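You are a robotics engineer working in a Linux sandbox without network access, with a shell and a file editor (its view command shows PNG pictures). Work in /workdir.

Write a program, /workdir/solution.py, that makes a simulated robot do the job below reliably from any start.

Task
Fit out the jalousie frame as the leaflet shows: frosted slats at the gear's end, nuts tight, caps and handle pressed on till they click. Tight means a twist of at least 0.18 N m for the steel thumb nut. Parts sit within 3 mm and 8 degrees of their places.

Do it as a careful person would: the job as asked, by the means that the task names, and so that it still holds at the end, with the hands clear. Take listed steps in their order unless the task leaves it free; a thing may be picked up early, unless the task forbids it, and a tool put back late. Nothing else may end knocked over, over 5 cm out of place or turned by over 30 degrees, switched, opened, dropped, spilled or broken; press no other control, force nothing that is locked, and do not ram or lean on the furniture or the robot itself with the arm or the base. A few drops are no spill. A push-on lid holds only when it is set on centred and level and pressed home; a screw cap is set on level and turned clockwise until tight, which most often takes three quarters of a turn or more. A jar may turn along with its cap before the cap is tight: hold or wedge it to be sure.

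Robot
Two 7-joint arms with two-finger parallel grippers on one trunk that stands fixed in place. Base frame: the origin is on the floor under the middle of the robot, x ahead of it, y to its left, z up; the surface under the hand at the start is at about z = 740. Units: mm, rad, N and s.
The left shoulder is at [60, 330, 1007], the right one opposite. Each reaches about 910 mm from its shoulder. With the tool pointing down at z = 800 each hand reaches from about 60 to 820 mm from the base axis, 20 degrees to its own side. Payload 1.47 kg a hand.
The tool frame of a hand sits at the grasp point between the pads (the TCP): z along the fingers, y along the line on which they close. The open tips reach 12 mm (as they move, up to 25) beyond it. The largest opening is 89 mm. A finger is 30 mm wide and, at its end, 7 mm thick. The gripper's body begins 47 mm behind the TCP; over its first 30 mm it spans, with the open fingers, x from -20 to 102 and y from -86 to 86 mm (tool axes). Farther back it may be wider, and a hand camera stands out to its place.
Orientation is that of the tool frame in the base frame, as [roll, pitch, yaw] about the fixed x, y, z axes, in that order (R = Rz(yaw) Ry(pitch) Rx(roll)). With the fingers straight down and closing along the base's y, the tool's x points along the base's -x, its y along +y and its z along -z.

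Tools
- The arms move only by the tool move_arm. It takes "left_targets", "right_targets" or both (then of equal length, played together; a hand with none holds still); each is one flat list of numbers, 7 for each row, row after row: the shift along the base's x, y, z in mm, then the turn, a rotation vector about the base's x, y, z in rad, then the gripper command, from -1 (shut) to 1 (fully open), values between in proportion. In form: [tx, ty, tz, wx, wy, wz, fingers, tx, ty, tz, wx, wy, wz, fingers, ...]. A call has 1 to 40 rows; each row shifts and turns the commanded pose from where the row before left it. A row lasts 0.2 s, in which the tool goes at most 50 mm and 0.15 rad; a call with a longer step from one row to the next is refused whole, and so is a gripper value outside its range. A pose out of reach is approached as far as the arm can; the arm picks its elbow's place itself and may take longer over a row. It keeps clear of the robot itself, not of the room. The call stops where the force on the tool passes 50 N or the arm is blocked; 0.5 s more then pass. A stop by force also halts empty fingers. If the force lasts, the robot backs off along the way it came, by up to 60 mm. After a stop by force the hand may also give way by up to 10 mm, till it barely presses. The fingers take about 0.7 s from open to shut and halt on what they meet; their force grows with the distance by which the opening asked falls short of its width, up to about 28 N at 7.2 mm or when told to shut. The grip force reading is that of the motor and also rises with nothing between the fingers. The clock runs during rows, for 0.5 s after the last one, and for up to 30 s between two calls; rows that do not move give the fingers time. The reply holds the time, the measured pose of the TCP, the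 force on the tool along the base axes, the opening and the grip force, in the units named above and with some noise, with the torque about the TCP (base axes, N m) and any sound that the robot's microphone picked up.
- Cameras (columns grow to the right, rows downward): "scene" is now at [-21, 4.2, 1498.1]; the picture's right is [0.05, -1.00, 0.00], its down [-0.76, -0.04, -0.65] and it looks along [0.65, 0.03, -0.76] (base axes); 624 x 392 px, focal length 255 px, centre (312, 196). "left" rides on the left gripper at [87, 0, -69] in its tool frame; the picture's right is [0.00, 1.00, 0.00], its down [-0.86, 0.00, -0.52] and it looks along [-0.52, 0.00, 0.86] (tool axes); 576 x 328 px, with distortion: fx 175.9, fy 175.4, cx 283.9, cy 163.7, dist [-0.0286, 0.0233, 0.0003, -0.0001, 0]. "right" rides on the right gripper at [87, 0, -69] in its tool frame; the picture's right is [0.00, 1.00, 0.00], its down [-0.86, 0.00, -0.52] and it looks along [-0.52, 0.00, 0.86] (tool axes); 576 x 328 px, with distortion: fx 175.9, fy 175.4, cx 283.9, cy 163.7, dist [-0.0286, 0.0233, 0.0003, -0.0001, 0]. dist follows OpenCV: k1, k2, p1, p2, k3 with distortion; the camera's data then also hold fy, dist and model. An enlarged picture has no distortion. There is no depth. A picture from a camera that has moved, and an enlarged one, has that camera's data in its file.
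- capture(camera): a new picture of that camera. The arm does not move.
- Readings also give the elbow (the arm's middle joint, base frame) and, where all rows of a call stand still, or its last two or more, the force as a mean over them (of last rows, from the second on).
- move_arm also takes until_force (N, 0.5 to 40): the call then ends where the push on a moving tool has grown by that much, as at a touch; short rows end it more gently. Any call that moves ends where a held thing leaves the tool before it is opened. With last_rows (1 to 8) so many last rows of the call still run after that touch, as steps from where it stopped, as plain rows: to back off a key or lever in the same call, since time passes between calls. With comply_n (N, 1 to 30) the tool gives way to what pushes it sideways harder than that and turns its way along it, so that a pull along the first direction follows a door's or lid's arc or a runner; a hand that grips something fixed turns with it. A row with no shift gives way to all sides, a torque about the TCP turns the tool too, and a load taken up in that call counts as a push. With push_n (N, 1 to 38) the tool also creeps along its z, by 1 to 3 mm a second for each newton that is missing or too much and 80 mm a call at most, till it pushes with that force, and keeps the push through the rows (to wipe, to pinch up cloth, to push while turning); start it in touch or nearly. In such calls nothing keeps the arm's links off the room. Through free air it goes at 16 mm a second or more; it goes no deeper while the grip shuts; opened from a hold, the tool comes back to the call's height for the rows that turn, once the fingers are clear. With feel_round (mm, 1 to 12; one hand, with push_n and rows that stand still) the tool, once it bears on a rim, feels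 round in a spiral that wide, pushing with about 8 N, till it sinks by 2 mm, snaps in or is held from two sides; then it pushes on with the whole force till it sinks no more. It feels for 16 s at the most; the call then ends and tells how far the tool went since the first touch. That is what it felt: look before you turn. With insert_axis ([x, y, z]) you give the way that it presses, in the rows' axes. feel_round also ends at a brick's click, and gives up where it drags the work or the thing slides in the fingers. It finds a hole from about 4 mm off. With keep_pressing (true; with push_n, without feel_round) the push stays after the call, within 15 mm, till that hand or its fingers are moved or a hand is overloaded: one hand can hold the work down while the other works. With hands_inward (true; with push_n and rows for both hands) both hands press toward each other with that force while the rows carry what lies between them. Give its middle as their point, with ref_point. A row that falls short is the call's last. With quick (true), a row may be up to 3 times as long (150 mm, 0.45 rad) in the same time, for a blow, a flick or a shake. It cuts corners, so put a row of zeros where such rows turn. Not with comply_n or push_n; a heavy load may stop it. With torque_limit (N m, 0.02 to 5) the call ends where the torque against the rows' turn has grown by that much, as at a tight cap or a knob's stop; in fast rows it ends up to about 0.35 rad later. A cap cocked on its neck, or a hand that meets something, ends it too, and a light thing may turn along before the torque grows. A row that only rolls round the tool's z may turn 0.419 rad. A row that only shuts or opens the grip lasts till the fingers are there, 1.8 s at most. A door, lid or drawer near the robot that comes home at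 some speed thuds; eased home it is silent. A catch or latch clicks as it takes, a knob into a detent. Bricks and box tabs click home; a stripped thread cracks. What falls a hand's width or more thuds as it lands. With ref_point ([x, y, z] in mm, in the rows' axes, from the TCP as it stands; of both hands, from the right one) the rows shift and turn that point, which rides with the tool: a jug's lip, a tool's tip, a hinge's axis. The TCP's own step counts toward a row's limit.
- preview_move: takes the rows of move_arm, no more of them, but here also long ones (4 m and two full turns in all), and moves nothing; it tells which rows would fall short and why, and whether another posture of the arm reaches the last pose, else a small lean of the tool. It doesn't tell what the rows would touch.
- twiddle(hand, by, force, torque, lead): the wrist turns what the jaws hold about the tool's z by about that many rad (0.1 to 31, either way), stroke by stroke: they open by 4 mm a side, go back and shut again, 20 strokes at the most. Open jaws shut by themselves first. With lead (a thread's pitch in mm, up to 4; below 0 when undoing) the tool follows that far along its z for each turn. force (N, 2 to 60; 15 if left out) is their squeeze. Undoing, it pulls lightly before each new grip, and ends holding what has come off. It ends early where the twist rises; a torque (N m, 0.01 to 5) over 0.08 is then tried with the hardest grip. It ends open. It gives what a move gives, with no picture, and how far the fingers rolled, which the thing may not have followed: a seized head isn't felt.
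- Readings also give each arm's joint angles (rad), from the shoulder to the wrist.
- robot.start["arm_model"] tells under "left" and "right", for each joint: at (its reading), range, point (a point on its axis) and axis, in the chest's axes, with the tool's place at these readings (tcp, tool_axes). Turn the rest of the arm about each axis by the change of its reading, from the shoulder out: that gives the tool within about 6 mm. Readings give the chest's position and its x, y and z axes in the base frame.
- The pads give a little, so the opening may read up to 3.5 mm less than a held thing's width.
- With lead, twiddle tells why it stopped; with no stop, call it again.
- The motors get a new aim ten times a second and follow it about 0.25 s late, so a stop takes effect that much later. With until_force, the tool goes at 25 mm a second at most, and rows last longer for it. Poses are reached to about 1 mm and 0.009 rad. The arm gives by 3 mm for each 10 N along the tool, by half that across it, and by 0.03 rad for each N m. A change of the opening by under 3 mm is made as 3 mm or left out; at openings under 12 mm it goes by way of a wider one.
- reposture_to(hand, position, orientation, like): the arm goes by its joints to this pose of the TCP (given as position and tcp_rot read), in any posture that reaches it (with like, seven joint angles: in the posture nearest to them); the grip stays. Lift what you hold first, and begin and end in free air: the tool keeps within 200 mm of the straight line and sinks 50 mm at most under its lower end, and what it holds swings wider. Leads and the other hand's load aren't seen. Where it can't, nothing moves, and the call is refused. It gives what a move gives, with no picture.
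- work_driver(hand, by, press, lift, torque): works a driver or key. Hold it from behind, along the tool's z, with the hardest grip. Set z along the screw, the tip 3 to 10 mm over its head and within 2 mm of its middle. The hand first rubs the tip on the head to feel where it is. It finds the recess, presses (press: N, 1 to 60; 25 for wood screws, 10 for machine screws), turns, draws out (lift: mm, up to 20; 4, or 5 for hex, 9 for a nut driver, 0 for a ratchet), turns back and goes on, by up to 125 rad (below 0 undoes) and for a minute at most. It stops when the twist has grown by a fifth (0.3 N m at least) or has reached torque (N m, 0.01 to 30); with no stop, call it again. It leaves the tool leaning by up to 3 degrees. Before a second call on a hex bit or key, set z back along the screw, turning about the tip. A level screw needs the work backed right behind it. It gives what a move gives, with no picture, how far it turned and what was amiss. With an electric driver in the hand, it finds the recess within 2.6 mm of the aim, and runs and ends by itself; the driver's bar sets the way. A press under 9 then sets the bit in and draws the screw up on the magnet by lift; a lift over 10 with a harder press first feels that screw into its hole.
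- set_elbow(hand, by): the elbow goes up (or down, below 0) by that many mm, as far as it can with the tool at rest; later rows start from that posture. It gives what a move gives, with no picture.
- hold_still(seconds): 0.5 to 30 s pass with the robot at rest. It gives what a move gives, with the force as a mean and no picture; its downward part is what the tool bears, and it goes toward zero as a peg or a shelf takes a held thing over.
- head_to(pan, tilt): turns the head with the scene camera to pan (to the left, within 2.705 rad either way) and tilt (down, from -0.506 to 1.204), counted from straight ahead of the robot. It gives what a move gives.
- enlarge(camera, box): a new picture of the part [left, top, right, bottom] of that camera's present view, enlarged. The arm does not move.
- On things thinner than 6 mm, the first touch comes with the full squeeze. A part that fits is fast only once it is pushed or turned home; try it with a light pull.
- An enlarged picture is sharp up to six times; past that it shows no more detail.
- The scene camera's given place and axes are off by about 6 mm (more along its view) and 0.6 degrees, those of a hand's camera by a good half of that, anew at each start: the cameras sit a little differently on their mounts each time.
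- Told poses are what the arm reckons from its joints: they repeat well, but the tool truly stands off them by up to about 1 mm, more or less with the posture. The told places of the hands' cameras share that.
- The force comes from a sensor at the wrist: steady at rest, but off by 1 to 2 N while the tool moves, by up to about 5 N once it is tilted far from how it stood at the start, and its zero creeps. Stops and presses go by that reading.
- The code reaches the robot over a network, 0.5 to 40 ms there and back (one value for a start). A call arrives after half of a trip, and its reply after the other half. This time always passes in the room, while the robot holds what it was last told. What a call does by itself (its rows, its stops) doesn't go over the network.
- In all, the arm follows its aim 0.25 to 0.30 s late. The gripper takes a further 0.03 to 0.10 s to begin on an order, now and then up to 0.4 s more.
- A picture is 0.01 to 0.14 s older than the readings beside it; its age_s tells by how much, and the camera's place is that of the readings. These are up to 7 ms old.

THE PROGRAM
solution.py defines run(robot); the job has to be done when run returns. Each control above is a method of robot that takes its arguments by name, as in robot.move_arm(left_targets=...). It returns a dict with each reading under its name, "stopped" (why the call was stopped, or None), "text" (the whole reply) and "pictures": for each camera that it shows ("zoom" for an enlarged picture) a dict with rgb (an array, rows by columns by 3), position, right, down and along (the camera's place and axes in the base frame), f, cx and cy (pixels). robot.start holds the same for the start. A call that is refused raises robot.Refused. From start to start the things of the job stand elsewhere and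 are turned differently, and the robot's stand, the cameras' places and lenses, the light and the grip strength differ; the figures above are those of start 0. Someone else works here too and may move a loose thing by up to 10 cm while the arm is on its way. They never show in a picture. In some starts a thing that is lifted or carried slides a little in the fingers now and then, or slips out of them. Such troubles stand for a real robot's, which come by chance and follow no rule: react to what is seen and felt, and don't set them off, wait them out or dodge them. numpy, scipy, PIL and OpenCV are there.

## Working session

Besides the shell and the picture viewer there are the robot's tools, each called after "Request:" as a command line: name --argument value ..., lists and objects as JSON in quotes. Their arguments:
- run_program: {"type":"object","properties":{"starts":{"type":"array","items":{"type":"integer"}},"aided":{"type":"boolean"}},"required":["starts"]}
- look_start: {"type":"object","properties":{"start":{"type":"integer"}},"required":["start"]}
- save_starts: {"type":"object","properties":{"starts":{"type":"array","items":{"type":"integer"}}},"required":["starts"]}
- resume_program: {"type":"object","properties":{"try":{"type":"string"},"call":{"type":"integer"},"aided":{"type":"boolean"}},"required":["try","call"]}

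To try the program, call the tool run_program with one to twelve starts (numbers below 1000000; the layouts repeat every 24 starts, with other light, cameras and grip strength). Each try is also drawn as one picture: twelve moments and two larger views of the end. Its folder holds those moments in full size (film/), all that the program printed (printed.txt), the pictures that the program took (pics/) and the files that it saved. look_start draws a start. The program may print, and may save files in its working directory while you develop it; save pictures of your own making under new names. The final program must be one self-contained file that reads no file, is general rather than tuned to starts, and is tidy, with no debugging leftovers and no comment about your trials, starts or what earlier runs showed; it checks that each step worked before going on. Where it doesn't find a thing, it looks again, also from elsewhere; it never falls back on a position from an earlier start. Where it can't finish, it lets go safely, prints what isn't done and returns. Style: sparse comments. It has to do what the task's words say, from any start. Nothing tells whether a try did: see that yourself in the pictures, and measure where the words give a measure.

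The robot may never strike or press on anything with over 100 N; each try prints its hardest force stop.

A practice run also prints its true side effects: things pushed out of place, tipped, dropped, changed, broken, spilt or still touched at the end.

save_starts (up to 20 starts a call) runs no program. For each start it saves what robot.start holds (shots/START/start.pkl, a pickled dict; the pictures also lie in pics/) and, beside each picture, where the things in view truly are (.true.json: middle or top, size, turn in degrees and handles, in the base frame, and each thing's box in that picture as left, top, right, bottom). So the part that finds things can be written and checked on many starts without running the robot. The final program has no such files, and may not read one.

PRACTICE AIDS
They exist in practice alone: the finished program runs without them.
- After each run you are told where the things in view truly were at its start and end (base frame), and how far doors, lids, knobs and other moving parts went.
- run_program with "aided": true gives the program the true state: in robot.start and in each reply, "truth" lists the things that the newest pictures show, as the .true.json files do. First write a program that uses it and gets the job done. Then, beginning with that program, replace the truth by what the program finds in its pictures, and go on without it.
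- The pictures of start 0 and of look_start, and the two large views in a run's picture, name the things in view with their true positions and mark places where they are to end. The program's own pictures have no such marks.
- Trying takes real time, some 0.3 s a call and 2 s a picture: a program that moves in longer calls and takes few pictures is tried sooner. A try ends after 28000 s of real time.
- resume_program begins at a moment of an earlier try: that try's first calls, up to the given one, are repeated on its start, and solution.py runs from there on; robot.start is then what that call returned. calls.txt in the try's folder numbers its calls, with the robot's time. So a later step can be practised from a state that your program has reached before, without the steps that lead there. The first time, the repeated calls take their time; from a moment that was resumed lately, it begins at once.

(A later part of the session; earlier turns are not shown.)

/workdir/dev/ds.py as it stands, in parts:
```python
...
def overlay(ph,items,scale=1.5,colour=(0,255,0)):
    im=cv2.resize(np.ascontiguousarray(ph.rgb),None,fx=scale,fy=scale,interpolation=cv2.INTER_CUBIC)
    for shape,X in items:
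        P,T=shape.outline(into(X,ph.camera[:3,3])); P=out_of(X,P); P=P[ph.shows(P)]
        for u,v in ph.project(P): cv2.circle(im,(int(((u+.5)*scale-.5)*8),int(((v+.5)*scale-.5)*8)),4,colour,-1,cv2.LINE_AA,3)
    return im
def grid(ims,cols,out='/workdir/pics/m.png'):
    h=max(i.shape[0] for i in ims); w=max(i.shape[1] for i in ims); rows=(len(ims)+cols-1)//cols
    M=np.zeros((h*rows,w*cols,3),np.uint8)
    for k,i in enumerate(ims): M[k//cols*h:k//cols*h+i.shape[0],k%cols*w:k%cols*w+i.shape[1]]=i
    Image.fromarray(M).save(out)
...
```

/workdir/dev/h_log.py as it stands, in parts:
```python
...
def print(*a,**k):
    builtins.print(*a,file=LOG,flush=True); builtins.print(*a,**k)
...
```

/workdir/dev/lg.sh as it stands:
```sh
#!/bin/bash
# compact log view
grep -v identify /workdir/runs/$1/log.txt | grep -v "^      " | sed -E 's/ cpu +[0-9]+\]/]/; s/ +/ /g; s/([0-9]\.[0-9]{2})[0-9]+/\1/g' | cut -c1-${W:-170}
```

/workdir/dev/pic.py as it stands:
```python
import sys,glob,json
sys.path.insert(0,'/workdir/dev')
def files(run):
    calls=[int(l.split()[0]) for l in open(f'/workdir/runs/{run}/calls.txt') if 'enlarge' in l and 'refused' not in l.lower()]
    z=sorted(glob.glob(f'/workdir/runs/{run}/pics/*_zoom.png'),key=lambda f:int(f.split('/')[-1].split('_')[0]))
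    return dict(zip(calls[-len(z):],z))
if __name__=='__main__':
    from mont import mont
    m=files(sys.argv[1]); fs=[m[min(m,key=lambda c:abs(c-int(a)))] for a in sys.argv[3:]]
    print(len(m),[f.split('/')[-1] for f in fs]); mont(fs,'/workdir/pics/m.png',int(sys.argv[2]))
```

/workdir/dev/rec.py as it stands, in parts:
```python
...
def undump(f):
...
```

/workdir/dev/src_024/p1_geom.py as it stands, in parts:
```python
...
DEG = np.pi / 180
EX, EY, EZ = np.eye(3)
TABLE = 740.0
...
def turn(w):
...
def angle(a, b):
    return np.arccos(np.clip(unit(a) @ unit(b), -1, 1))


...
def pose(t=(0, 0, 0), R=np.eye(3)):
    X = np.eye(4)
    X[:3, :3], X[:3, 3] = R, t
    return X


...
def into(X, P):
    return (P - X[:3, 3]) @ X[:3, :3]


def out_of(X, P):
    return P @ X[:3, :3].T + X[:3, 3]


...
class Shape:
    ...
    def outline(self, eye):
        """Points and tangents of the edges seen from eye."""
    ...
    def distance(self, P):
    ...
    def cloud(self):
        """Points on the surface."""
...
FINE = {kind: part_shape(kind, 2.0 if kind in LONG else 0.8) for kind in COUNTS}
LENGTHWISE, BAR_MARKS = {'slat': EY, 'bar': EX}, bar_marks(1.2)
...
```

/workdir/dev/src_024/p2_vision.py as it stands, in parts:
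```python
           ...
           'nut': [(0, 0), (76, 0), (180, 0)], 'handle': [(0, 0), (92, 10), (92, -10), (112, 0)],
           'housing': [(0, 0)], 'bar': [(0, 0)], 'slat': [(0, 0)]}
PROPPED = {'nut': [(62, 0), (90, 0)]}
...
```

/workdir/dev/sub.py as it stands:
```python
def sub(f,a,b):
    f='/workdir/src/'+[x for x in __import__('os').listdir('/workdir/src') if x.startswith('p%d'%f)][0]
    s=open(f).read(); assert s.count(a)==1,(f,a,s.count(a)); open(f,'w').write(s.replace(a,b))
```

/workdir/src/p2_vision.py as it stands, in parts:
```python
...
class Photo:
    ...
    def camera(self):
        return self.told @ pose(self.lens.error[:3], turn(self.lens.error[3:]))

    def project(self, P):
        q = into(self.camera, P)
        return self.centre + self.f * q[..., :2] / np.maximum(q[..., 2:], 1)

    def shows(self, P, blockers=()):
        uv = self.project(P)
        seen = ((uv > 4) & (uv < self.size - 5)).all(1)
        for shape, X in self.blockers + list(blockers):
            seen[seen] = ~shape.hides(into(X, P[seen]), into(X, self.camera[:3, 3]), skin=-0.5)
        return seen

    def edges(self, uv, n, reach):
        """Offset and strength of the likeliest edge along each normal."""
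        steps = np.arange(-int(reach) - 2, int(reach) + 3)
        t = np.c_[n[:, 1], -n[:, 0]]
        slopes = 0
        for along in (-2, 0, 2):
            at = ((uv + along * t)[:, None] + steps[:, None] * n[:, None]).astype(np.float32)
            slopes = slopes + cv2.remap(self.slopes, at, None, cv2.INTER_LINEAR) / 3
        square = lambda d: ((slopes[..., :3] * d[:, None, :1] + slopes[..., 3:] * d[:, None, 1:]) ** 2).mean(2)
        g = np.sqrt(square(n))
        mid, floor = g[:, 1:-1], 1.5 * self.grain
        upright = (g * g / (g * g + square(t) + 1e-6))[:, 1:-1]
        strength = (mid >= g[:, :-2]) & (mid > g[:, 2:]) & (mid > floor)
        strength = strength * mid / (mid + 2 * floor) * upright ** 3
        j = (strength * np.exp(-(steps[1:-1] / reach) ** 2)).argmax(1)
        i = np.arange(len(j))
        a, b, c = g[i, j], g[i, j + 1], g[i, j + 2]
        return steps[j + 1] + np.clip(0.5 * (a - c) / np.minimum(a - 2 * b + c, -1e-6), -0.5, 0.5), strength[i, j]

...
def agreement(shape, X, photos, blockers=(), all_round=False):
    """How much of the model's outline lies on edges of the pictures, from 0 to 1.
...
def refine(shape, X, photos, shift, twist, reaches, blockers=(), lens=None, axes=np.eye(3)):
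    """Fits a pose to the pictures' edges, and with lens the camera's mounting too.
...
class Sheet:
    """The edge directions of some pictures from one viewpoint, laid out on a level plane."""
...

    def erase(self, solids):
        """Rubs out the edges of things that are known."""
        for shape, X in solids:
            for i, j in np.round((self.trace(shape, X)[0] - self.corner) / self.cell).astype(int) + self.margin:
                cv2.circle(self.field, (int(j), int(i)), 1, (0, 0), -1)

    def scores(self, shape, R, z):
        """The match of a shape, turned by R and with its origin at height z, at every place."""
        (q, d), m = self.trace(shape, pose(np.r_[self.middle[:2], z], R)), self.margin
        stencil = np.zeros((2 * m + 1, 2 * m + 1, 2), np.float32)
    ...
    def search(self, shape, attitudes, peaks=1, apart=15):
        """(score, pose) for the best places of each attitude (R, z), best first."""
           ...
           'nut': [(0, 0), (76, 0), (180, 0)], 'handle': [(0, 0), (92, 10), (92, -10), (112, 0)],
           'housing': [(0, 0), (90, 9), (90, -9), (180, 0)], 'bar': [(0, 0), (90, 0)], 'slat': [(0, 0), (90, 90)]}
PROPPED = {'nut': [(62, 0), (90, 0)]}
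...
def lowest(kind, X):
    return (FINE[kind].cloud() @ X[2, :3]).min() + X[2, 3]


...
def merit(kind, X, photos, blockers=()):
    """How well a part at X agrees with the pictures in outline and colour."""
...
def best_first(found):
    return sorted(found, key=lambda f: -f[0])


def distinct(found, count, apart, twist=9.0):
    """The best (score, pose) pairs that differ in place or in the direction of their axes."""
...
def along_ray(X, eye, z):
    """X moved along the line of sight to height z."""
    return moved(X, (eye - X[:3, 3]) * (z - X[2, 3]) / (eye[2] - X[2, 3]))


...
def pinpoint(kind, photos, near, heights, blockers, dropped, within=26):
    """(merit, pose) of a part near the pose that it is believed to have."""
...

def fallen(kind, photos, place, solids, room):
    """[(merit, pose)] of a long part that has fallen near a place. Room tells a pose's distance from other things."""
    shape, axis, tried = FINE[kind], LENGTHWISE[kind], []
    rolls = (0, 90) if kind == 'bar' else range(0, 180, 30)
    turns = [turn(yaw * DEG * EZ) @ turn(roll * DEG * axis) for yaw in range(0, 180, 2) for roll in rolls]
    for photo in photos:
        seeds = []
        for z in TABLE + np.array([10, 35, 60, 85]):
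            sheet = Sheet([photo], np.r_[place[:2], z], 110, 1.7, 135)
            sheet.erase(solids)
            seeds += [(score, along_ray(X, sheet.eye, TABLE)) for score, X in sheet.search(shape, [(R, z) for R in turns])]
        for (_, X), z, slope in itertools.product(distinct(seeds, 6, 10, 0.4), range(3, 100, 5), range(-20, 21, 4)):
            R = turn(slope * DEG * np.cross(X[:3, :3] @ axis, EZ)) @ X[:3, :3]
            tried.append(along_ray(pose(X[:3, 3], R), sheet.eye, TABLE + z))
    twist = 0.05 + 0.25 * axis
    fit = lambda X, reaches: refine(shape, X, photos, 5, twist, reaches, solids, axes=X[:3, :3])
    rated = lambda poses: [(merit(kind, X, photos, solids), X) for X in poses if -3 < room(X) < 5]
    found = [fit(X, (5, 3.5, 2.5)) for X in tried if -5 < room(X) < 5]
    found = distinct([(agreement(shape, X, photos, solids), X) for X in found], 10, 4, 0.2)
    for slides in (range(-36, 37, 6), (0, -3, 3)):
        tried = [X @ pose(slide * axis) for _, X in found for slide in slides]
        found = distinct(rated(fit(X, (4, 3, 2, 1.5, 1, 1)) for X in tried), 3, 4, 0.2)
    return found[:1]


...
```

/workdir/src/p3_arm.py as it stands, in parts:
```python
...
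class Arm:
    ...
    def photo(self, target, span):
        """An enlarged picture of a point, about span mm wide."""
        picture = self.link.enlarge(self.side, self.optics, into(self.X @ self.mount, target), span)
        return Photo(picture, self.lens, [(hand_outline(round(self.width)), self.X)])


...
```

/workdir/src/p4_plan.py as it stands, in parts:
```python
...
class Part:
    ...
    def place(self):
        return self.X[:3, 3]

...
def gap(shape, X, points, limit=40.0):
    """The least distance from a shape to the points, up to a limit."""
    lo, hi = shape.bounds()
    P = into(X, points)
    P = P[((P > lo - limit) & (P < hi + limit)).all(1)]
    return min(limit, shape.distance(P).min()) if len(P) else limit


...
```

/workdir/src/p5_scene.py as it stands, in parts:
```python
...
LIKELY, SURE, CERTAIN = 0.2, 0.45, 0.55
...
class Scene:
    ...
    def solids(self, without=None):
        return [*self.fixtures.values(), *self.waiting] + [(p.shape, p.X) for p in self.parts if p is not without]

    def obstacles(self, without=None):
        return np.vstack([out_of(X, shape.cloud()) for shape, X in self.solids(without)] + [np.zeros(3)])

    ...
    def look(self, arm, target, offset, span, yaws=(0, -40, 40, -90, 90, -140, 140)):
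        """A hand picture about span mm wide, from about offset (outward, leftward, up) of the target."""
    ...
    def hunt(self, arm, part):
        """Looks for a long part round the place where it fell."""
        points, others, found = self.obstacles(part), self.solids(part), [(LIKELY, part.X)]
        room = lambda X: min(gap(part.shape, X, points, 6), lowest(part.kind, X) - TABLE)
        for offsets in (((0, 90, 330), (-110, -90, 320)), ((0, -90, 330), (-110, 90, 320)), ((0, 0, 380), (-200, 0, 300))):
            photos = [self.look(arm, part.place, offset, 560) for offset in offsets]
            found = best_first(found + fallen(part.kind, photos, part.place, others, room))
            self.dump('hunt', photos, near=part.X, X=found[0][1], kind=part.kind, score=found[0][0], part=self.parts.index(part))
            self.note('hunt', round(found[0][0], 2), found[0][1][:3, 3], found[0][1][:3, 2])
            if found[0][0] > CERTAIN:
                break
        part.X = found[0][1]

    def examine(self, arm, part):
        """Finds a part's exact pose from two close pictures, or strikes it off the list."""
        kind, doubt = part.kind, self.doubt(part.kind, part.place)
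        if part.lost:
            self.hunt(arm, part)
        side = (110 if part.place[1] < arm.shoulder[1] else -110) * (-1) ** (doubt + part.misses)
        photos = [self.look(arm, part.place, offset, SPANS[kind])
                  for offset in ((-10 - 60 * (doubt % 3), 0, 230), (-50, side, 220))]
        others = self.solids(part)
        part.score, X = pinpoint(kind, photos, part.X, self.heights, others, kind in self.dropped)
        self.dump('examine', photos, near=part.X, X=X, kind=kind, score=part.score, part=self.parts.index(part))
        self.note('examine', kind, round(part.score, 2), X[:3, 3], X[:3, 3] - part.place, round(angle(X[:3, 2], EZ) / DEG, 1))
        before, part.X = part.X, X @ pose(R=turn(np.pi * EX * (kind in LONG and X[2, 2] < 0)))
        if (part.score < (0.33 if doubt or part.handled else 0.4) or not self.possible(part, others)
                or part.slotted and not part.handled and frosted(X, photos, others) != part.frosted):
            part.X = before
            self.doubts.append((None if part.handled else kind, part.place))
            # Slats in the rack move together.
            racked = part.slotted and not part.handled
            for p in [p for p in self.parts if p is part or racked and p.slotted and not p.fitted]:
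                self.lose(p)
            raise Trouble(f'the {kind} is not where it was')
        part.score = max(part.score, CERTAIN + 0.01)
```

```bash
cd /workdir; W=200 dev/lg.sh 025_start8 | grep -v "^\[.*\] \(calibrate\|fixture\|survey\)" | head -80
```

```text
[ 129.7 58] examine handle 0.63 [ 698.88 -351.29 758.28] [-1.03 -0.12 0. ] 112.0
[ 138.8 66] examine housing 0.66 [ 680.8 -141.71 753.5 ] [ 0.09 -0.1 -0. ] 0.0
[ 138.8 66] ===== left slat -90 0
[ 151.5 74] examine slat 0.82 [686.09 414.33 789.47] [ 0.92 1.03 -0. ] 0.0
[ 151.5 74] plan slat left final cost 1.8 leans 0/0 w 5 slack 18/11 [0. 0. 4.71] [ 0. 0. 20.] [565.05 76.09 815.92] [ 0. -0. -1.]
[ 165.8 79] hover 0.89 [-0.21 -0.03 -0. ] [ 0. -0. -0.01]
[ 173.6 83] grip 5.2 5 [0.01 0.01 0.22] [-0.6 0.2 0.4]
[ 176.5 85] load 2.6
[ 180.1 88] FORCED DROP slat 0.91 [584.19 101.95 885.87]
Trying again: the slat has slipped.
[ 193.8 100] hunt 0.86 [584.06 107.15 799.96] [-0. -0.19 0.98]
[ 229.4 106] examine slat 0.8 [584.4 106.81 800. ] [ 0.34 -0.34 0.04] 11.2
[ 229.4 106] plan slat left final cost 1.7 leans 6/5 w 5 slack 18/11 [0. 0. 4.71] [ 0. 0. 20.] [565.05 76.5 815.9 ] [-0. -0.09 -1. ]
[ 242.4 109] hover 0.83 [-0.26 -0.02 0. ] [ 0. -0. -0.02]
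[ 252.1 113] grip 4.8 5 [-0.26 -0.1 -1.41] [-0.2 0.1 0.1]
[ 254.5 115] load 2.5
[ 259.5 121] held 0.89 [ 0.16 -0.22 0.03] 0.1 4.8
[ 272.6 124] down 0 [-0.14 -0.31 -0. ] [0.17 0.31 0.46] [-0.1 -0.1 -2.1] 4.8
[ 277.4 129] check 0.91 [ 0. -0.31 0.1 ] [ 0.02 -0.48 0.14]
[ 277.4 129] ===== left slat -30 0
[ 285.3 136] examine slat 0.84 [785.03 428.6 789.47] [ 0.96 0.79 -0. ] 0.0
[ 285.3 136] plan slat left final cost 10.1 leans 6/0 w 5 slack 18/11 [0. 0. 4.71] [ 0. 0. 20.] [625.05 76.06 815.92] [ 0. -0. -1.]
[ 297.2 141] hover 0.83 [-0.21 -0.27 -0.01] [-0.01 -0.01 0. ]
[ 305.3 145] grip 6.1 5 [0.52 0.86 1.19] [6.9 0.7 0.8]
[ 308.3 147] load 2.2
[ 313.6 150] FORCED DROP slat 0.53 [711.17 224.77 934.71]
[ 315.8 151] < move_arm {} | heard: thud
Trying again: the slat has slipped.
[ 328.7 162] hunt 0.81 [710.63 238.86 817.57] [-0. -0.01 1. ]
[ 364.1 168] examine slat 0.73 [710.66 238.71 817.32] [ 0.03 -0.15 -0.25] 0.0
[ 364.1 168] plan slat left final cost 1.7 leans 0/0 w 5 slack 18/11 [0. 0. 4.71] [ 0. 0. 20.] [625.05 76.06 815.92] [ 0. -0. -1.]
[ 373.5 171] hover 0.84 [-0.43 0.1 0. ] [ 0.01 -0.01 0.15]
[ 381.6 175] grip 4.8 5 [-0.03 0.1 0.06] [ 0. -0.3 0.4]
[ 384.6 177] load 2.3
[ 388.0 181] held 0.89 [ 0.12 -0.04 0.3 ] -1.1 4.8
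[ 402.0 184] down 0 [-0.28 -0.64 -0. ] [ 0.24 -0.01 -0.58] [-0.2 -0.1 -1.8] 4.8
[ 406.7 189] check 0.88 [ 0. -0.89 -0.08] [ 0.03 -0.01 -0.05]
[ 406.7 189] ===== left slat 30 0
[ 415.3 196] examine slat 0.69 [634.67 406.87 789.47] [-0.92 0.78 0. ] 0.0
[ 415.3 196] plan slat left final cost 1.8 leans 0/0 w 5 slack 18/11 [0. 0. 4.71] [ 0. 0. 20.] [685.05 76.03 815.92] [ 0. -0. -1.]
[ 425.8 199] hover 0.68 [ 0.07 0.01 -0.01] [0. 0. 0.05]
[ 433.9 203] grip 4.8 5 [-0.44 0.32 -0.07] [-0.7 -0.1 0.3]
[ 436.9 205] load 2.0
[ 443.9 211] held 0.8 [ 0.15 0.14 -0.19] -0.2 4.8
[ 457.3 214] down 0 [-0.35 -0.49 -0. ] [0.57 0.03 0.45] [ 0. 0.1 -1.3] 4.8
[ 462.0 219] check 0.84 [ 0. -0.15 0.13] [-0.06 -0.05 -0.05]
[ 462.0 219] ===== left slat 90 0
[ 470.0 226] examine slat 0.68 [733.3 421.06 789.47] [-1.12 0.34 -0. ] 0.0
[ 470.0 226] plan slat left final cost 2.8 leans 25/25 w 5 slack 18/11 [0. 0. 4.71] [ 0. 0. 20.] [745.05 78. 815.48] [-0. -0.42 -0.91]
[ 483.0 231] hover 0.62 [ 0.55 0.12 -0.01] [-0.01 0.01 0.09]
[ 491.1 235] grip 5.2 5 [ 0.03 -0.35 0.27] [-0.4 0. 0.1]
[ 494.1 237] load 2.1
[ 499.8 243] held 0.81 [ 0.15 -0.11 -0.13] 0.0 4.8
[ 512.9 246] down 0 [ 0.26 0.22 -0. ] [-0.28 0.14 0.15] [ 0. -0.2 -1.4] 4.8
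[ 517.7 251] check 0.77 [0. 0.4 0.06] [-0.07 -0.07 -0.07]
[ 517.7 251] ===== right bar 0 -145
[ 527.7 259] examine bar 0.84 [ 684.71 -216.84 760.43] [ 0.02 -0.4 -0. ] 0.0
[ 527.7 259] plan bar right final cost 3.5 leans 0/0 w 18 slack 18/11 [ 0. 0. 21.1] [0. 0. 1.] [654.89 -69.84 806.42] [-0. -0. -1.]
[ 537.8 263] hover 0.83 [ 0.01 -0.1 0. ] [ 0. -0.03 -0.01]
[ 543.5 267] grip 18.1 18 [0.3 0.14 0.07] [-0.1 -0.7 -0.2]
[ 545.8 269] load 0.9
[ 552.9 275] held 0.67 [-0.35 0.12 0.5 ] 0.2 18.1
[ 559.1 277] down 0 [ 0.02 -0.04 0. ] [0.04 0.31 0.22] [ 0.3 -0.7 -0.1] 18.1
[ 563.8 282] check 0.51 [ 0.01 -0. -0.23] [ 0. -0.05 0.01]
[ 563.8 282] ===== left bar 0 145
[ 572.3 290] examine bar 0.8 [ 684.81 -268.67 760.43] [ 0.11 -0.32 0. ] 0.0
[ 572.3 290] plan bar right stage cost 6.7 leans 0/0 w 18 slack 18/11 [ 0. 0. 21.1] [0. 0. 1.] [354.75 74.86 766.6 ] [ 0. 0. -1.]
[ 582.4 294] hover 0.82 [-0.14 -0.22 0.01] [ 0. -0.03 -0.02]
[ 587.9 298] grip 18.1 18 [ 0.14 0.09 -0.03] [ 0.7 -0.3 -0.1]
[ 590.2 300] load 0.7
[ 595.0 303] FORCED DROP bar 0.75 [462.57 25.54 891.73]
[ 597.2 304] < move_arm {} | heard: thud
Trying again: the bar has slipped.
[ 612.9 316] hunt 0.89 [461.3 27.46 744.84] [ 0.01 -0. 1. ]
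[ 649.1 323] examine bar 0.88 [461.47 27.36 744.5 ] [ 0.17 -0.1 -0.34] 0.0
[ 649.1 323] plan bar left final cost 4.5 leans 0/0 w 18 slack 18/11 [ 0. 0. 21.1] [0. 0. 1.] [655.11 221.05 806.5 ] [ 0. -0. -1.]
[ 659.9 328] hover 0.87 [-0.28 -0.26 0.02] [-0. -0. 0.01]
[ 665.9 332] grip 18.1 18 [ 0.21 0.2 -0.22] [-0.3 0. 0. ]
[ 668.2 334] load 0.6
[ 675.9 340] held 0.66 [ 0.54 1.09 -0.3 ] 0.2 18.1
```

```bash
cd /workdir; W=200 dev/lg.sh 025_start6 | grep -v "^\[.*\] \(calibrate\|fixture\|survey\)" | grep -v "\] \(hover\|load\|held\|check\)" | head -100; ls runs/025_start6/*hunt*
```

```text
[ 132.8 58] examine nut 0.48 [ 648.78 -391.56 759.86] [-1.07 0.6 0. ] 76.0
[ 144.9 66] examine nut 0.61 [ 630.08 -500.48 751.15] [-3.09 3. -3.02] 76.0
[ 154.2 74] examine handle 0.59 [ 744.89 -494.4 749.65] [-0.65 3.5 0. ] 112.0
[ 154.2 74] ===== left slat -90 0
[ 172.1 82] examine slat 0.85 [642.9 334.67 789.36] [-1.9 1.63 0. ] 0.0
[ 172.1 82] plan slat left final cost 1.7 leans 0/0 w 5 slack 18/11 [0. 0. 4.71] [ 0. 0. 20.] [564.14 24.65 816.01] [ 0. -0. -1.]
[ 193.6 89] grip 4.8 5 [ 0.37 -0.77 0.03] [1.6 0.8 0. ]
[ 200.6 94] FORCED DROP slat 0.84 [587.79 71.23 934.76]
[ 201.9 95] < move_arm {} | heard: thud
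Trying again: the slat has slipped.
[ 214.7 106] hunt 0.86 [586.5 65.34 801.37] [-0.01 -0.2 0.98]
[ 250.5 112] examine slat 0.85 [586.34 65.95 801.09] [-0.16 0.61 -0.28] 11.6
[ 250.5 112] plan slat left final cost 1.7 leans 7/5 w 5 slack 18/11 [0. 0. 4.71] [ 0. 0. 20.] [564.14 25.06 816. ] [-0. -0.09 -1. ]
[ 272.7 119] grip 4.8 5 [-0.83 -0.36 0.33] [ 0.7 0.1 -0.2]
[ 294.0 130] down 0 [-0.21 -0.39 -0. ] [ 0.79 -0.36 0.1 ] [ 0. -0.2 -1.9] 4.8
[ 298.7 135] ===== left slat -30 0
[ 307.0 142] examine slat 0.86 [740.05 355.53 789.36] [-2.1 1.66 0. ] 0.0
[ 307.0 142] plan slat left final cost 1.7 leans 0/0 w 5 slack 18/11 [0. 0. 4.71] [ 0. 0. 20.] [624.14 24.5 816.01] [ 0. -0. -1.]
[ 327.0 151] grip 4.8 5 [ 0.21 -0.63 -0.08] [ 1.2 0.2 -0.1]
[ 349.4 162] down 0 [-0.46 -0.57 0. ] [ 0.73 -0.02 5.76] [ 2.1 0.4 -2.8] 4.8
[ 351.8 163] down 1 [-0.46 -0.57 0. ] [ 0.71 -0.17 -0.14] [1.4 1.2 3.3] 4.8
[ 357.6 168] ===== left slat 30 0
[ 366.1 175] examine slat 0.69 [592.82 323.83 789.36] [-3.09 1.36 0. ] 0.0
[ 366.1 175] plan slat left final cost 2.0 leans 5/5 w 5 slack 18/11 [-0. 0. 4.71] [ 0. 0. 20.] [684.14 24.77 816. ] [-0. -0.09 -1. ]
[ 385.4 182] grip 4.8 5 [ 0.13 0.43 -0.64] [ 1.4 0.5 -0.1]
[ 412.2 193] down 0 [-0.11 0.5 -0. ] [0.44 0.34 0.14] [ 1.1 0.2 -1.7] 4.8
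[ 416.9 198] ===== left slat 90 0
[ 426.0 205] examine slat 0.76 [690.13 344.51 789.36] [-3.1 0.75 -0. ] 0.0
[ 426.0 205] plan slat left final cost 3.5 leans 25/25 w 5 slack 18/11 [-0. 0. 4.71] [ 0. 30. 20.] [744.21 56.2 815.57] [-0. -0.42 -0.91]
[ 446.6 214] grip 4.8 5 [0.01 0.02 0.68] [0.8 0.1 0. ]
[ 452.9 218] < REFUSED reposture_to was refused: it found no way there; nothing moved
[ 452.9 218] < REFUSED reposture_to was refused: it found no way there; nothing moved
[ 456.1 220] < REFUSED reposture_to was refused: it found no way there; nothing moved
[ 475.2 228] down 0 [-0.19 0.51 -0. ] [0.28 0.76 9.57] [ 1.4 0.2 -2.5] 4.8
[ 478.2 229] down 1 [-0.19 0.51 -0. ] [ 0.54 0.83 -0.69] [2.6 1.2 2.2] 4.8
[ 483.9 234] ===== right bar 0 -145
[ 495.0 242] examine bar 0.82 [ 684.83 -267.97 760.51] [0.3 0.47 0. ] 0.0
[ 495.0 242] plan bar right final cost 3.5 leans 0/0 w 18 slack 18/11 [ 0. 0. 21.1] [0. 0. 1.] [ 654.95 -121.34 806.36] [ 0. -0. -1.]
[ 512.0 250] grip 18.0 18 [ 0.32 -0.09 -0. ] [-0.4 0.1 0.6]
[ 526.7 260] down 0 [ 0.11 -0.26 -0. ] [-0.04 -0.19 0.86] [-0.2 -0.1 -0.9] 18.0
[ 531.4 265] ===== left bar 0 145
[ 539.5 273] examine bar 0.81 [ 684.66 -319.8 760.51] [ 0.32 0.69 -0. ] 0.0
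[ 539.5 273] plan bar right stage cost 6.6 leans 0/0 w 18 slack 18/11 [ 0. 0. 21.1] [0. 0. 1.] [355.4 24.6 766.6] [ 0. 0. -1.]
[ 555.3 281] grip 18.0 18 [-0.44 -0.02 -0.4 ] [-0.3 0.2 -0.3]
[ 562.5 286] FORCED DROP bar 0.51 [554.84 -91.41 897.3 ]
Trying again: the bar has slipped.
[ 582.5 299] hunt 0.2 [553.92 -90.43 833.45] [ 0. -0. 1.]
[ 618.6 305] hunt 0.2 [553.92 -90.43 833.45] [ 0. -0. 1.]
[ 655.7 311] hunt 0.82 [ 623.77 -105.25 770.89] [-0. -1. 0.01]
[ 691.2 317] examine bar 0.83 [ 636.71 -104.98 766.58] [12.94 0.28 -4.31] 89.7
Trying again: the bar is not where it was.
[ 742.0 340] examine bar 0.9 [401.86 -60.83 744.5 ] [-1.79 0.65 0. ] 0.0
[ 742.0 340] plan bar left final cost 4.4 leans 0/0 w 18 slack 18/11 [ 0. 0. 21.1] [0. 0. 1.] [654.49 169.43 806.6 ] [ 0. -0. -1.]
[ 758.1 349] grip 18.0 18 [ 0.11 0.07 -0.13] [-0.3 0.4 0.1]
[ 765.2 354] FORCED DROP bar 0.77 [608.39 97.4 890.03]
Trying again: the bar has slipped.
[ 778.9 366] hunt 0.89 [519.41 5.57 759.95] [ 1. -0. 0.1]
[ 815.6 373] examine bar 0.56 [518.47 7.48 777.96] [-0.94 1.92 18. ] 90.0
[ 815.6 373] plan bar left stage cost 9.3 leans 0/36 w 9 slack 18/6 [ 0. 0. 20.92] [ 0. -4. 0.] [ 342.28 -122.72 770.08] [ 0.51 0.29 -0.81]
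[ 837.1 382] grip 0.0 9 [-0.02 -0.09 -0.07] [-0.2 0. -0.1]
Trying again: the bar was missed.
[ 901.5 413] examine bar 0.28 [561.01 44.36 837.8 ] [-9.29 35.79 -0. ] 90.0
Trying again: the bar is not where it was.
[ 969.2 439] examine bar 0.09 [523.93 26.21 778.46] [-6.72 2.97 0.46] 89.0
Trying again: the bar is not where it was.
[1038.0 464] examine bar 0.39 [536.36 -63.65 788.76] [ 4.46 -31.03 -0.06] 90.0
[1071.3 474] examine bar 0.48 [627.85 179.81 788.2 ] [ 2.68 -0.19 -0.55] 89.0
[1094.0 478] press [ 0.06 -0.06 -1. ] [ 0.7 -0.7 0.09] 499.90
[1102.3 480] nudge [-0.71 0.71 0. ] [-21.3 21.5 -0.3] [-0.2 0. -0.2]
[1113.2 489] examine bar 0.04 [627.7 185.45 789.38] [14.76 -9.41 1.39] 88.2
Trying again: the bar is not where it was.
STEP FAILED bar 
[1113.2 489] ===== right cap 90 -145
[1113.2 489] ===== right cap -90 -145
[1113.2 489] ===== left cap 90 145
[1113.2 489] ===== left cap -90 145
[1113.2 489] ===== right spindle -85.0 -200.0
[1113.2 489] ===== right housing -85.0 -200.0
[1113.2 489] ===== right nut -45.0 -200.0
[1113.2 489] ===== right nut -125.0 -200.0
[1113.2 489] ===== right handle -85.0 -200.0
The jalousie is fitted out.
runs/025_start6/d0106_hunt_slat.pkl
runs/025_start6/d0299_hunt_bar.pkl
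runs/025_start6/d0305_hunt_bar.pkl
runs/025_start6/d0311_hunt_bar.pkl
runs/025_start6/d0366_hunt_bar.pkl
```

```bash
cd /workdir/dev; cat t_v.py; OMP_NUM_THREADS=1 python3 t_v.py 025_start6/d0311 025_start6/d0366; cat t_marks.py | head -30
```

```text
from rec import *
a=[]
for f in sys.argv[1:]:
    job,ph,d=undump(glob.glob('/workdir/runs/'+f+'*')[0]); a+=[overlay(p,[(FINE[d['kind']],d['Y' if 'Y' in d else 'X'])],1) for p in ph]
grid(a,2)
from rec import *
M=Shape(1.2); M.box([-106,-9,-4.5],[106,9,4.5],'none')
for x in ROWS: M.ring(x,0,4.5,3.2)
E_=Shape(1.2); E_.box([-106,-9,-4.5],[106,9,4.5],'none')
for x in(-106,106):
    for z in(-4.5,4.5): E_.line([x,-9,z],[x,9,z])
def show(tag,X,ph,bl):
    c=np.median(colours(out_of(X,np.array([[x,y,4.5] for x in range(-100,101,5) for y in(-6,6)])),ph,bl),0)
    print(tag,'merit %.2f holes %.2f ends %.2f'%(merit('bar',X,ph,bl),agreement(M,X,ph,bl),agreement(E_,X,ph,bl)),'col',c,X[:3,3])
for f in sorted(glob.glob('/workdir/runs/02*/d*_examine_bar.pkl')):
    job,ph,d=undump(f); show(f[14:31],d['X'],ph,job.solids(job.parts[d['part']]))
for s in (24,27,28,29,31,34,36,37,39,40,41,43):
    job,d=rec(s); tiles=d['get']('tile')
    middle,half=out_of(job.frame,np.array([-20,-20,0])),np.array([400,675])
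    job.find_fixtures(tiles,middle,half)
    tiles+=[stitch(job,tiles,X[:3,3],520) for shape,X in job.fixtures.values() if shape in(BOARD,RACK)]
    bl=list(job.fixtures.values())
    for y in (26,78):
        near=job.fixtures['board'][1]@pose([0,y,20.5]); ph=squarest(tiles,near[:3,3])
        sc,X=pinpoint('bar',ph,near,job.heights,bl,12); show('%d true'%s,X,ph,bl); bl.append((FINE['bar'],X))
    known=[(BOARD_TRIM if sh is BOARD else sh,X) for sh,X in bl]
    sheet=Sheet(tiles,middle+10*EZ,half+[60,0],1.6,130,known)
    for _,X in distinct(sheet.search([(FINE['bar'],np.eye(4))],attitudes('bar',TABLE),3),10,20):
        near=job.landed(X,sheet.eye); ph=squarest(tiles,near[:3,3]); sc,X=pinpoint('bar',ph,near,job.heights,bl,25)
        if sc>0.4: show('   false',X,ph,bl)
    sys.stdout.flush()
```

View /workdir/pics/m.png

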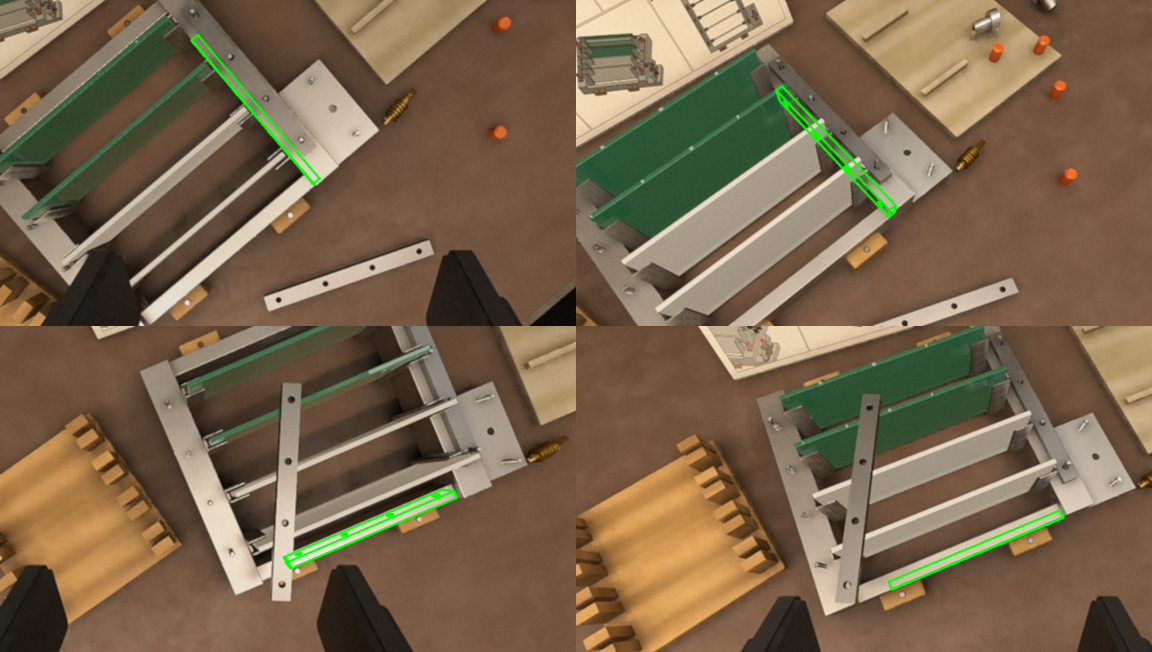

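```bash
cd /workdir; cat > /tmp/e3.py <<'EOF'
from sub import sub
sub(2,"'bar': [(0, 0), (90, 0)], 'slat'","'bar': [(0, 0)], 'slat'")
sub(2,'''    def edges(self, uv, n, reach):''','''    def erase(self, solids):
        """Rubs out the edges of things that are known."""
        for shape, X in solids:
            P = out_of(X, shape.outline(into(X, self.camera[:3, 3]))[0])
            P = P[self.shows(P, [solid for solid in solids if solid[1] is not X])]
            for u, v in np.round(self.project(P)).astype(int):
                self.slopes[max(v - 2, 0):v + 3, max(u - 2, 0):u + 3] = 0

    def edges(self, uv, n, reach):''')
sub(2,'''def fallen(kind, photos, place, solids, room):
    """[(merit, pose)] of a long part that has fallen near a place. Room tells a pose's distance from other things."""
    shape, axis, tried = FINE[kind], LENGTHWISE[kind], []
''','''def fallen(kind, photos, place, solids):
    """[(merit, pose)] of a long part that has fallen near a place and rests on the table or the solids."""
    shape, axis, tried = FINE[kind], LENGTHWISE[kind], []

    def room(X):
        P = out_of(X, shape.cloud()[::3])
        return min([lowest(kind, X) - TABLE] + [s.distance(into(Y, P)).min() for s, Y in near])

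    near = [(s, Y) for s, Y in solids if s.distance(into(Y, place[None]))[0] < 300]
''')
sub(2,"""        seeds = []
        for z in TABLE + np.array([10, 35, 60, 85]):
            sheet = Sheet([photo], np.r_[place[:2], z], 110, 1.7, 135)
""","""        photo.erase(solids)
        seeds = []
        for z in TABLE + np.array([10, 35, 60, 85]):
            sheet = Sheet([photo], np.r_[place[:2], z], 160, 1.7, 135)
""")
sub(5,"""        points, others, found = self.obstacles(part), self.solids(part), [(LIKELY, part.X)]
        room = lambda X: min(gap(part.shape, X, points, 6), lowest(part.kind, X) - TABLE)
""","""        found = [(0.3, part.X)]
""")
sub(5,"""            photos = [self.look(arm, part.place, offset, 560) for offset in offsets]
            found = best_first(found + fallen(part.kind, photos, part.place, others, room))
""","""            photos = [self.look(arm, found[0][1][:3, 3], offset, 600) for offset in offsets]
            found = best_first(found + fallen(part.kind, photos, found[0][1][:3, 3], self.solids(part)))
""")
sub(5,"""        part.score, X = pinpoint(kind, photos, part.X, self.heights, others, kind in self.dropped)
""","""        for photo in photos * part.lost:
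            photo.erase(others)
        part.score, X = pinpoint(kind, photos, part.X, self.heights, others, kind in self.dropped, 26 * (not part.lost))
""")
EOF
PYTHONPATH=dev python3 /tmp/e3.py; cd dev; cat > t_fall.py <<'EOF'
from rec import *
ims=[]
for f in sys.argv[1:]:
    job,ph,d=undump(glob.glob('/workdir/runs/'+f+'*')[0]); part=job.parts[d['part']]; t=time.time()
    others=job.solids(part)
    sc,X=(fallen(part.kind,ph,d['near'][:3,3],others)+[(0,None)])[0]
    print(f,'%.2f'%sc,'%.0fs'%(time.time()-t),*(() if X is None else(X[:3,3],X[:3,2],'agree %.2f'%(agreement(part.shape,X,ph,others)))),flush=True)
    ims+=[overlay(p,[(part.shape,X)]*(X is not None),1) for p in ph]
grid(ims,2,os.environ.get('OUT','/workdir/pics/m.png'))
EOF
ls ../runs/025_start8/*hunt* ../runs/024_start0/*examine_bar* ../runs/024_start11/*examine_bar* | sed 's/.*runs.//' | tr '\n' ' '; export OMP_NUM_THREADS=1; (python3 t_fall.py 025_start6/d0299 025_start6/d0311 025_start6/d0366 > /tmp/a.txt 2>&1 &  OUT=/workdir/pics/m2.png python3 t_fall.py 025_start8/d0100 025_start8/d0162 025_start8/d0316 025_start6/d0106 > /tmp/b.txt 2>&1; wait); cat /tmp/a.txt /tmp/b.txt
```

```text
024_start0/d0203_examine_bar.pkl 024_start0/d0227_examine_bar.pkl 024_start0/d0349_examine_bar.pkl 024_start0/d0373_examine_bar.pkl 024_start11/d0190_examine_bar.pkl 024_start11/d0214_examine_bar.pkl 024_start11/d0237_examine_bar.pkl 024_start11/d0244_examine_bar.pkl 024_start11/d0267_examine_bar.pkl 024_start11/d0273_examine_bar.pkl 024_start11/d0296_examine_bar.pkl 024_start11/d0303_examine_bar.pkl 024_start11/d0326_examine_bar.pkl 024_start11/d0333_examine_bar.pkl 024_start11/d0355_examine_bar.pkl 024_start11/d0362_examine_bar.pkl 024_start11/d0384_examine_bar.pkl 024_start11/d0390_examine_bar.pkl 024_start11/d0413_examine_bar.pkl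 024_start11/d0420_examine_bar.pkl 024_start11/d0442_examine_bar.pkl 024_start11/d0449_examine_bar.pkl 024_start11/d0473_examine_bar.pkl 024_start11/d0480_examine_bar.pkl 024_start11/d0502_examine_bar.pkl 024_start11/d0509_examine_bar.pkl 024_start11/d0532_examine_bar.pkl 024_start11/d0539_examine_bar.pkl 025_start8/d0100_hunt_slat.pkl 025_start8/d0162_hunt_slat.pkl 025_start8/d0316_hunt_bar.pkl 025_start6/d0299 0.03 45s [536.73  24.33 772.95] [1.   0.01 0.03] agree 0.39
025_start6/d0311 0.00 53s [634.79  21.87 773.38] [0.03 0.13 0.99] agree 0.49
025_start6/d0366 0.19 46s [528.14  45.35 781.06] [ 0.96 -0.01 -0.27] agree 0.42
025_start8/d0100 0.86 59s [584.06 107.19 799.96] [-0.   -0.19  0.98] agree 0.86
025_start8/d0162 0.76 57s [710.63 238.91 817.57] [-0.   -0.02  1.  ] agree 0.76
025_start8/d0316 0.89 46s [461.29  27.44 744.83] [ 0.01 -0.    1.  ] agree 0.89
025_start6/d0106 0.85 62s [586.5   65.33 801.37] [-0.01 -0.2   0.98] agree 0.85
```

```bash
cd /workdir/dev; cat > t_f2.py <<'EOF'
from rec import *
for f,X in (('025_start6/d0366',pose([609,98,833.3],turn(-26*DEG*EZ))),('025_start6/d0311',pose([401.9,-60.8,744.5],turn(0*DEG*EZ)))):
    job,ph,d=undump(glob.glob('/workdir/runs/'+f+'*')[0]); part=job.parts[d['part']]; solids=job.solids(part); shape=FINE['bar']; place=d['near'][:3,3]; axis=EX
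    if 'd0311' in f: X=undump(glob.glob('/workdir/runs/025_start6/d0340*')[0])[2]['X']; place=np.array([554,-90,800.])
    X=refine(shape,X,ph,3,0.03,(4,3,2,1),solids); print('true',X[:3,3],merit('bar',X,ph,solids),place)
    P=out_of(X,shape.cloud()[::3]); print('room',min([lowest('bar', X) - TABLE] + [s.distance(into(Y, P)).min() for s, Y in solids]))
    turns = [turn(yaw * DEG * EZ) @ turn(roll * DEG * axis) for yaw in range(0, 180, 2) for roll in (0,90)]
    for photo in ph:
        seeds=[]
        for z in TABLE + np.array([10, 35, 60, 85]):
            sheet = Sheet([photo], np.r_[place[:2], z], 160, 1.7, 135); sheet.erase(solids)
            seeds += [(score, along_ray(Y, sheet.eye, X[2,3])) for score, Y in sheet.search(shape, [(R, z) for R in turns])]
        for s,Y in distinct([(s,along_ray(Y,sheet.eye,TABLE)) for s,Y in seeds],12,10,0.4):
            Y=along_ray(Y,sheet.eye,X[2,3]); print('   %.2f'%s,Y[:3,3],'yaw %.0f'%(np.arctan2(Y[1,0],Y[0,0])/DEG),'roll %.0f'%(angle(Y[:3,2],EZ)/DEG))
        print()
EOF
OMP_NUM_THREADS=1 python3 t_f2.py
```

```text
true [607.34  97.59 833.38] 0.6810574920958349 [608.21  96.49 833.32]
room -0.08433826463502925
   0.74 [639.35 184.08 833.38] yaw 0 roll 90
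   0.61 [574.9   10.87 833.38] yaw 90 roll 90
   0.59 [630.09 184.08 833.38] yaw 178 roll 90
   0.58 [543.66  42.09 833.38] yaw 90 roll 90
   0.57 [539.03  15.85 833.38] yaw 90 roll 0
   0.57 [627.79 184.47 833.38] yaw 0 roll 90
   0.54 [681.57 183.57 833.38] yaw 0 roll 90
   0.53 [670.22 170.19 833.38] yaw 0 roll 0
   0.49 [539.03  39.   833.38] yaw 92 roll 0
   0.48 [583.04  23.08 833.38] yaw 92 roll 90
   0.47 [539.03  12.76 833.38] yaw 86 roll 90
   0.47 [572.19   9.51 833.38] yaw 90 roll 0

   0.72 [609.84 164.31 833.38] yaw 0 roll 90
   0.55 [519.98  26.18 833.38] yaw 90 roll 90
   0.54 [518.3   16.46 833.38] yaw 90 roll 90
   0.51 [589.62 164.31 833.38] yaw 178 roll 90
   0.50 [576.93  12.33 833.38] yaw 90 roll 0
   0.46 [532.67  29.39 833.38] yaw 90 roll 0
   0.45 [592.31 176.44 833.38] yaw 0 roll 0
   0.45 [576.93   1.56 833.38] yaw 88 roll 0
   0.44 [589.62   2.54 833.38] yaw 90 roll 90
   0.44 [594.47 164.49 833.38] yaw 2 roll 90
   0.43 [636.8  199.36 833.38] yaw 12 roll 90
   0.41 [558.46  16.95 833.38] yaw 92 roll 0

true [402.27 -61.23 744.57] 0.7527014691615157 [554. -90. 800.]
room -0.2430028913587421
   0.91 [532.17  28.45 744.57] yaw 90 roll 90
   0.71 [531.64  13.24 744.57] yaw 90 roll 90
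   0.69 [ 634.84 -102.    744.57] yaw 0 roll 90
   0.67 [ 644.91 -102.47  744.57] yaw 0 roll 90
   0.66 [546.27  22.36 744.57] yaw 90 roll 0
   0.59 [ 686.44 -103.72  744.57] yaw 178 roll 90
   0.56 [566.04   8.08 744.57] yaw 90 roll 0
   0.55 [638.15  29.86 744.57] yaw 90 roll 0
   0.53 [ 643.09 -102.47  744.57] yaw 178 roll 90
   0.53 [621.73  38.07 744.57] yaw 90 roll 90
   0.53 [625.34 -79.86 744.57] yaw 92 roll 90
   0.53 [400.92 -60.72 744.57] yaw 68 roll 0

   0.51 [ 670.26 -246.32  744.57] yaw 0 roll 90
   0.51 [537.79  12.13 744.57] yaw 90 roll 90
   0.45 [622.31  48.77 744.57] yaw 90 roll 90
   0.43 [557.61  16.1  744.57] yaw 90 roll 0
   0.42 [548.86  23.13 744.57] yaw 90 roll 90
   0.42 [ 661.04 -246.32  744.57] yaw 178 roll 90
   0.41 [579.89  21.11 744.57] yaw 90 roll 0
   0.40 [685.47  51.33 744.57] yaw 90 roll 0
   0.40 [526.86 -27.98 744.57] yaw 92 roll 0
   0.39 [ 642.37 -245.22  744.57] yaw 178 roll 90
   0.38 [525.13   1.33 744.57] yaw 88 roll 0
   0.38 [535.8  -27.52 744.57] yaw 88 roll 90
```

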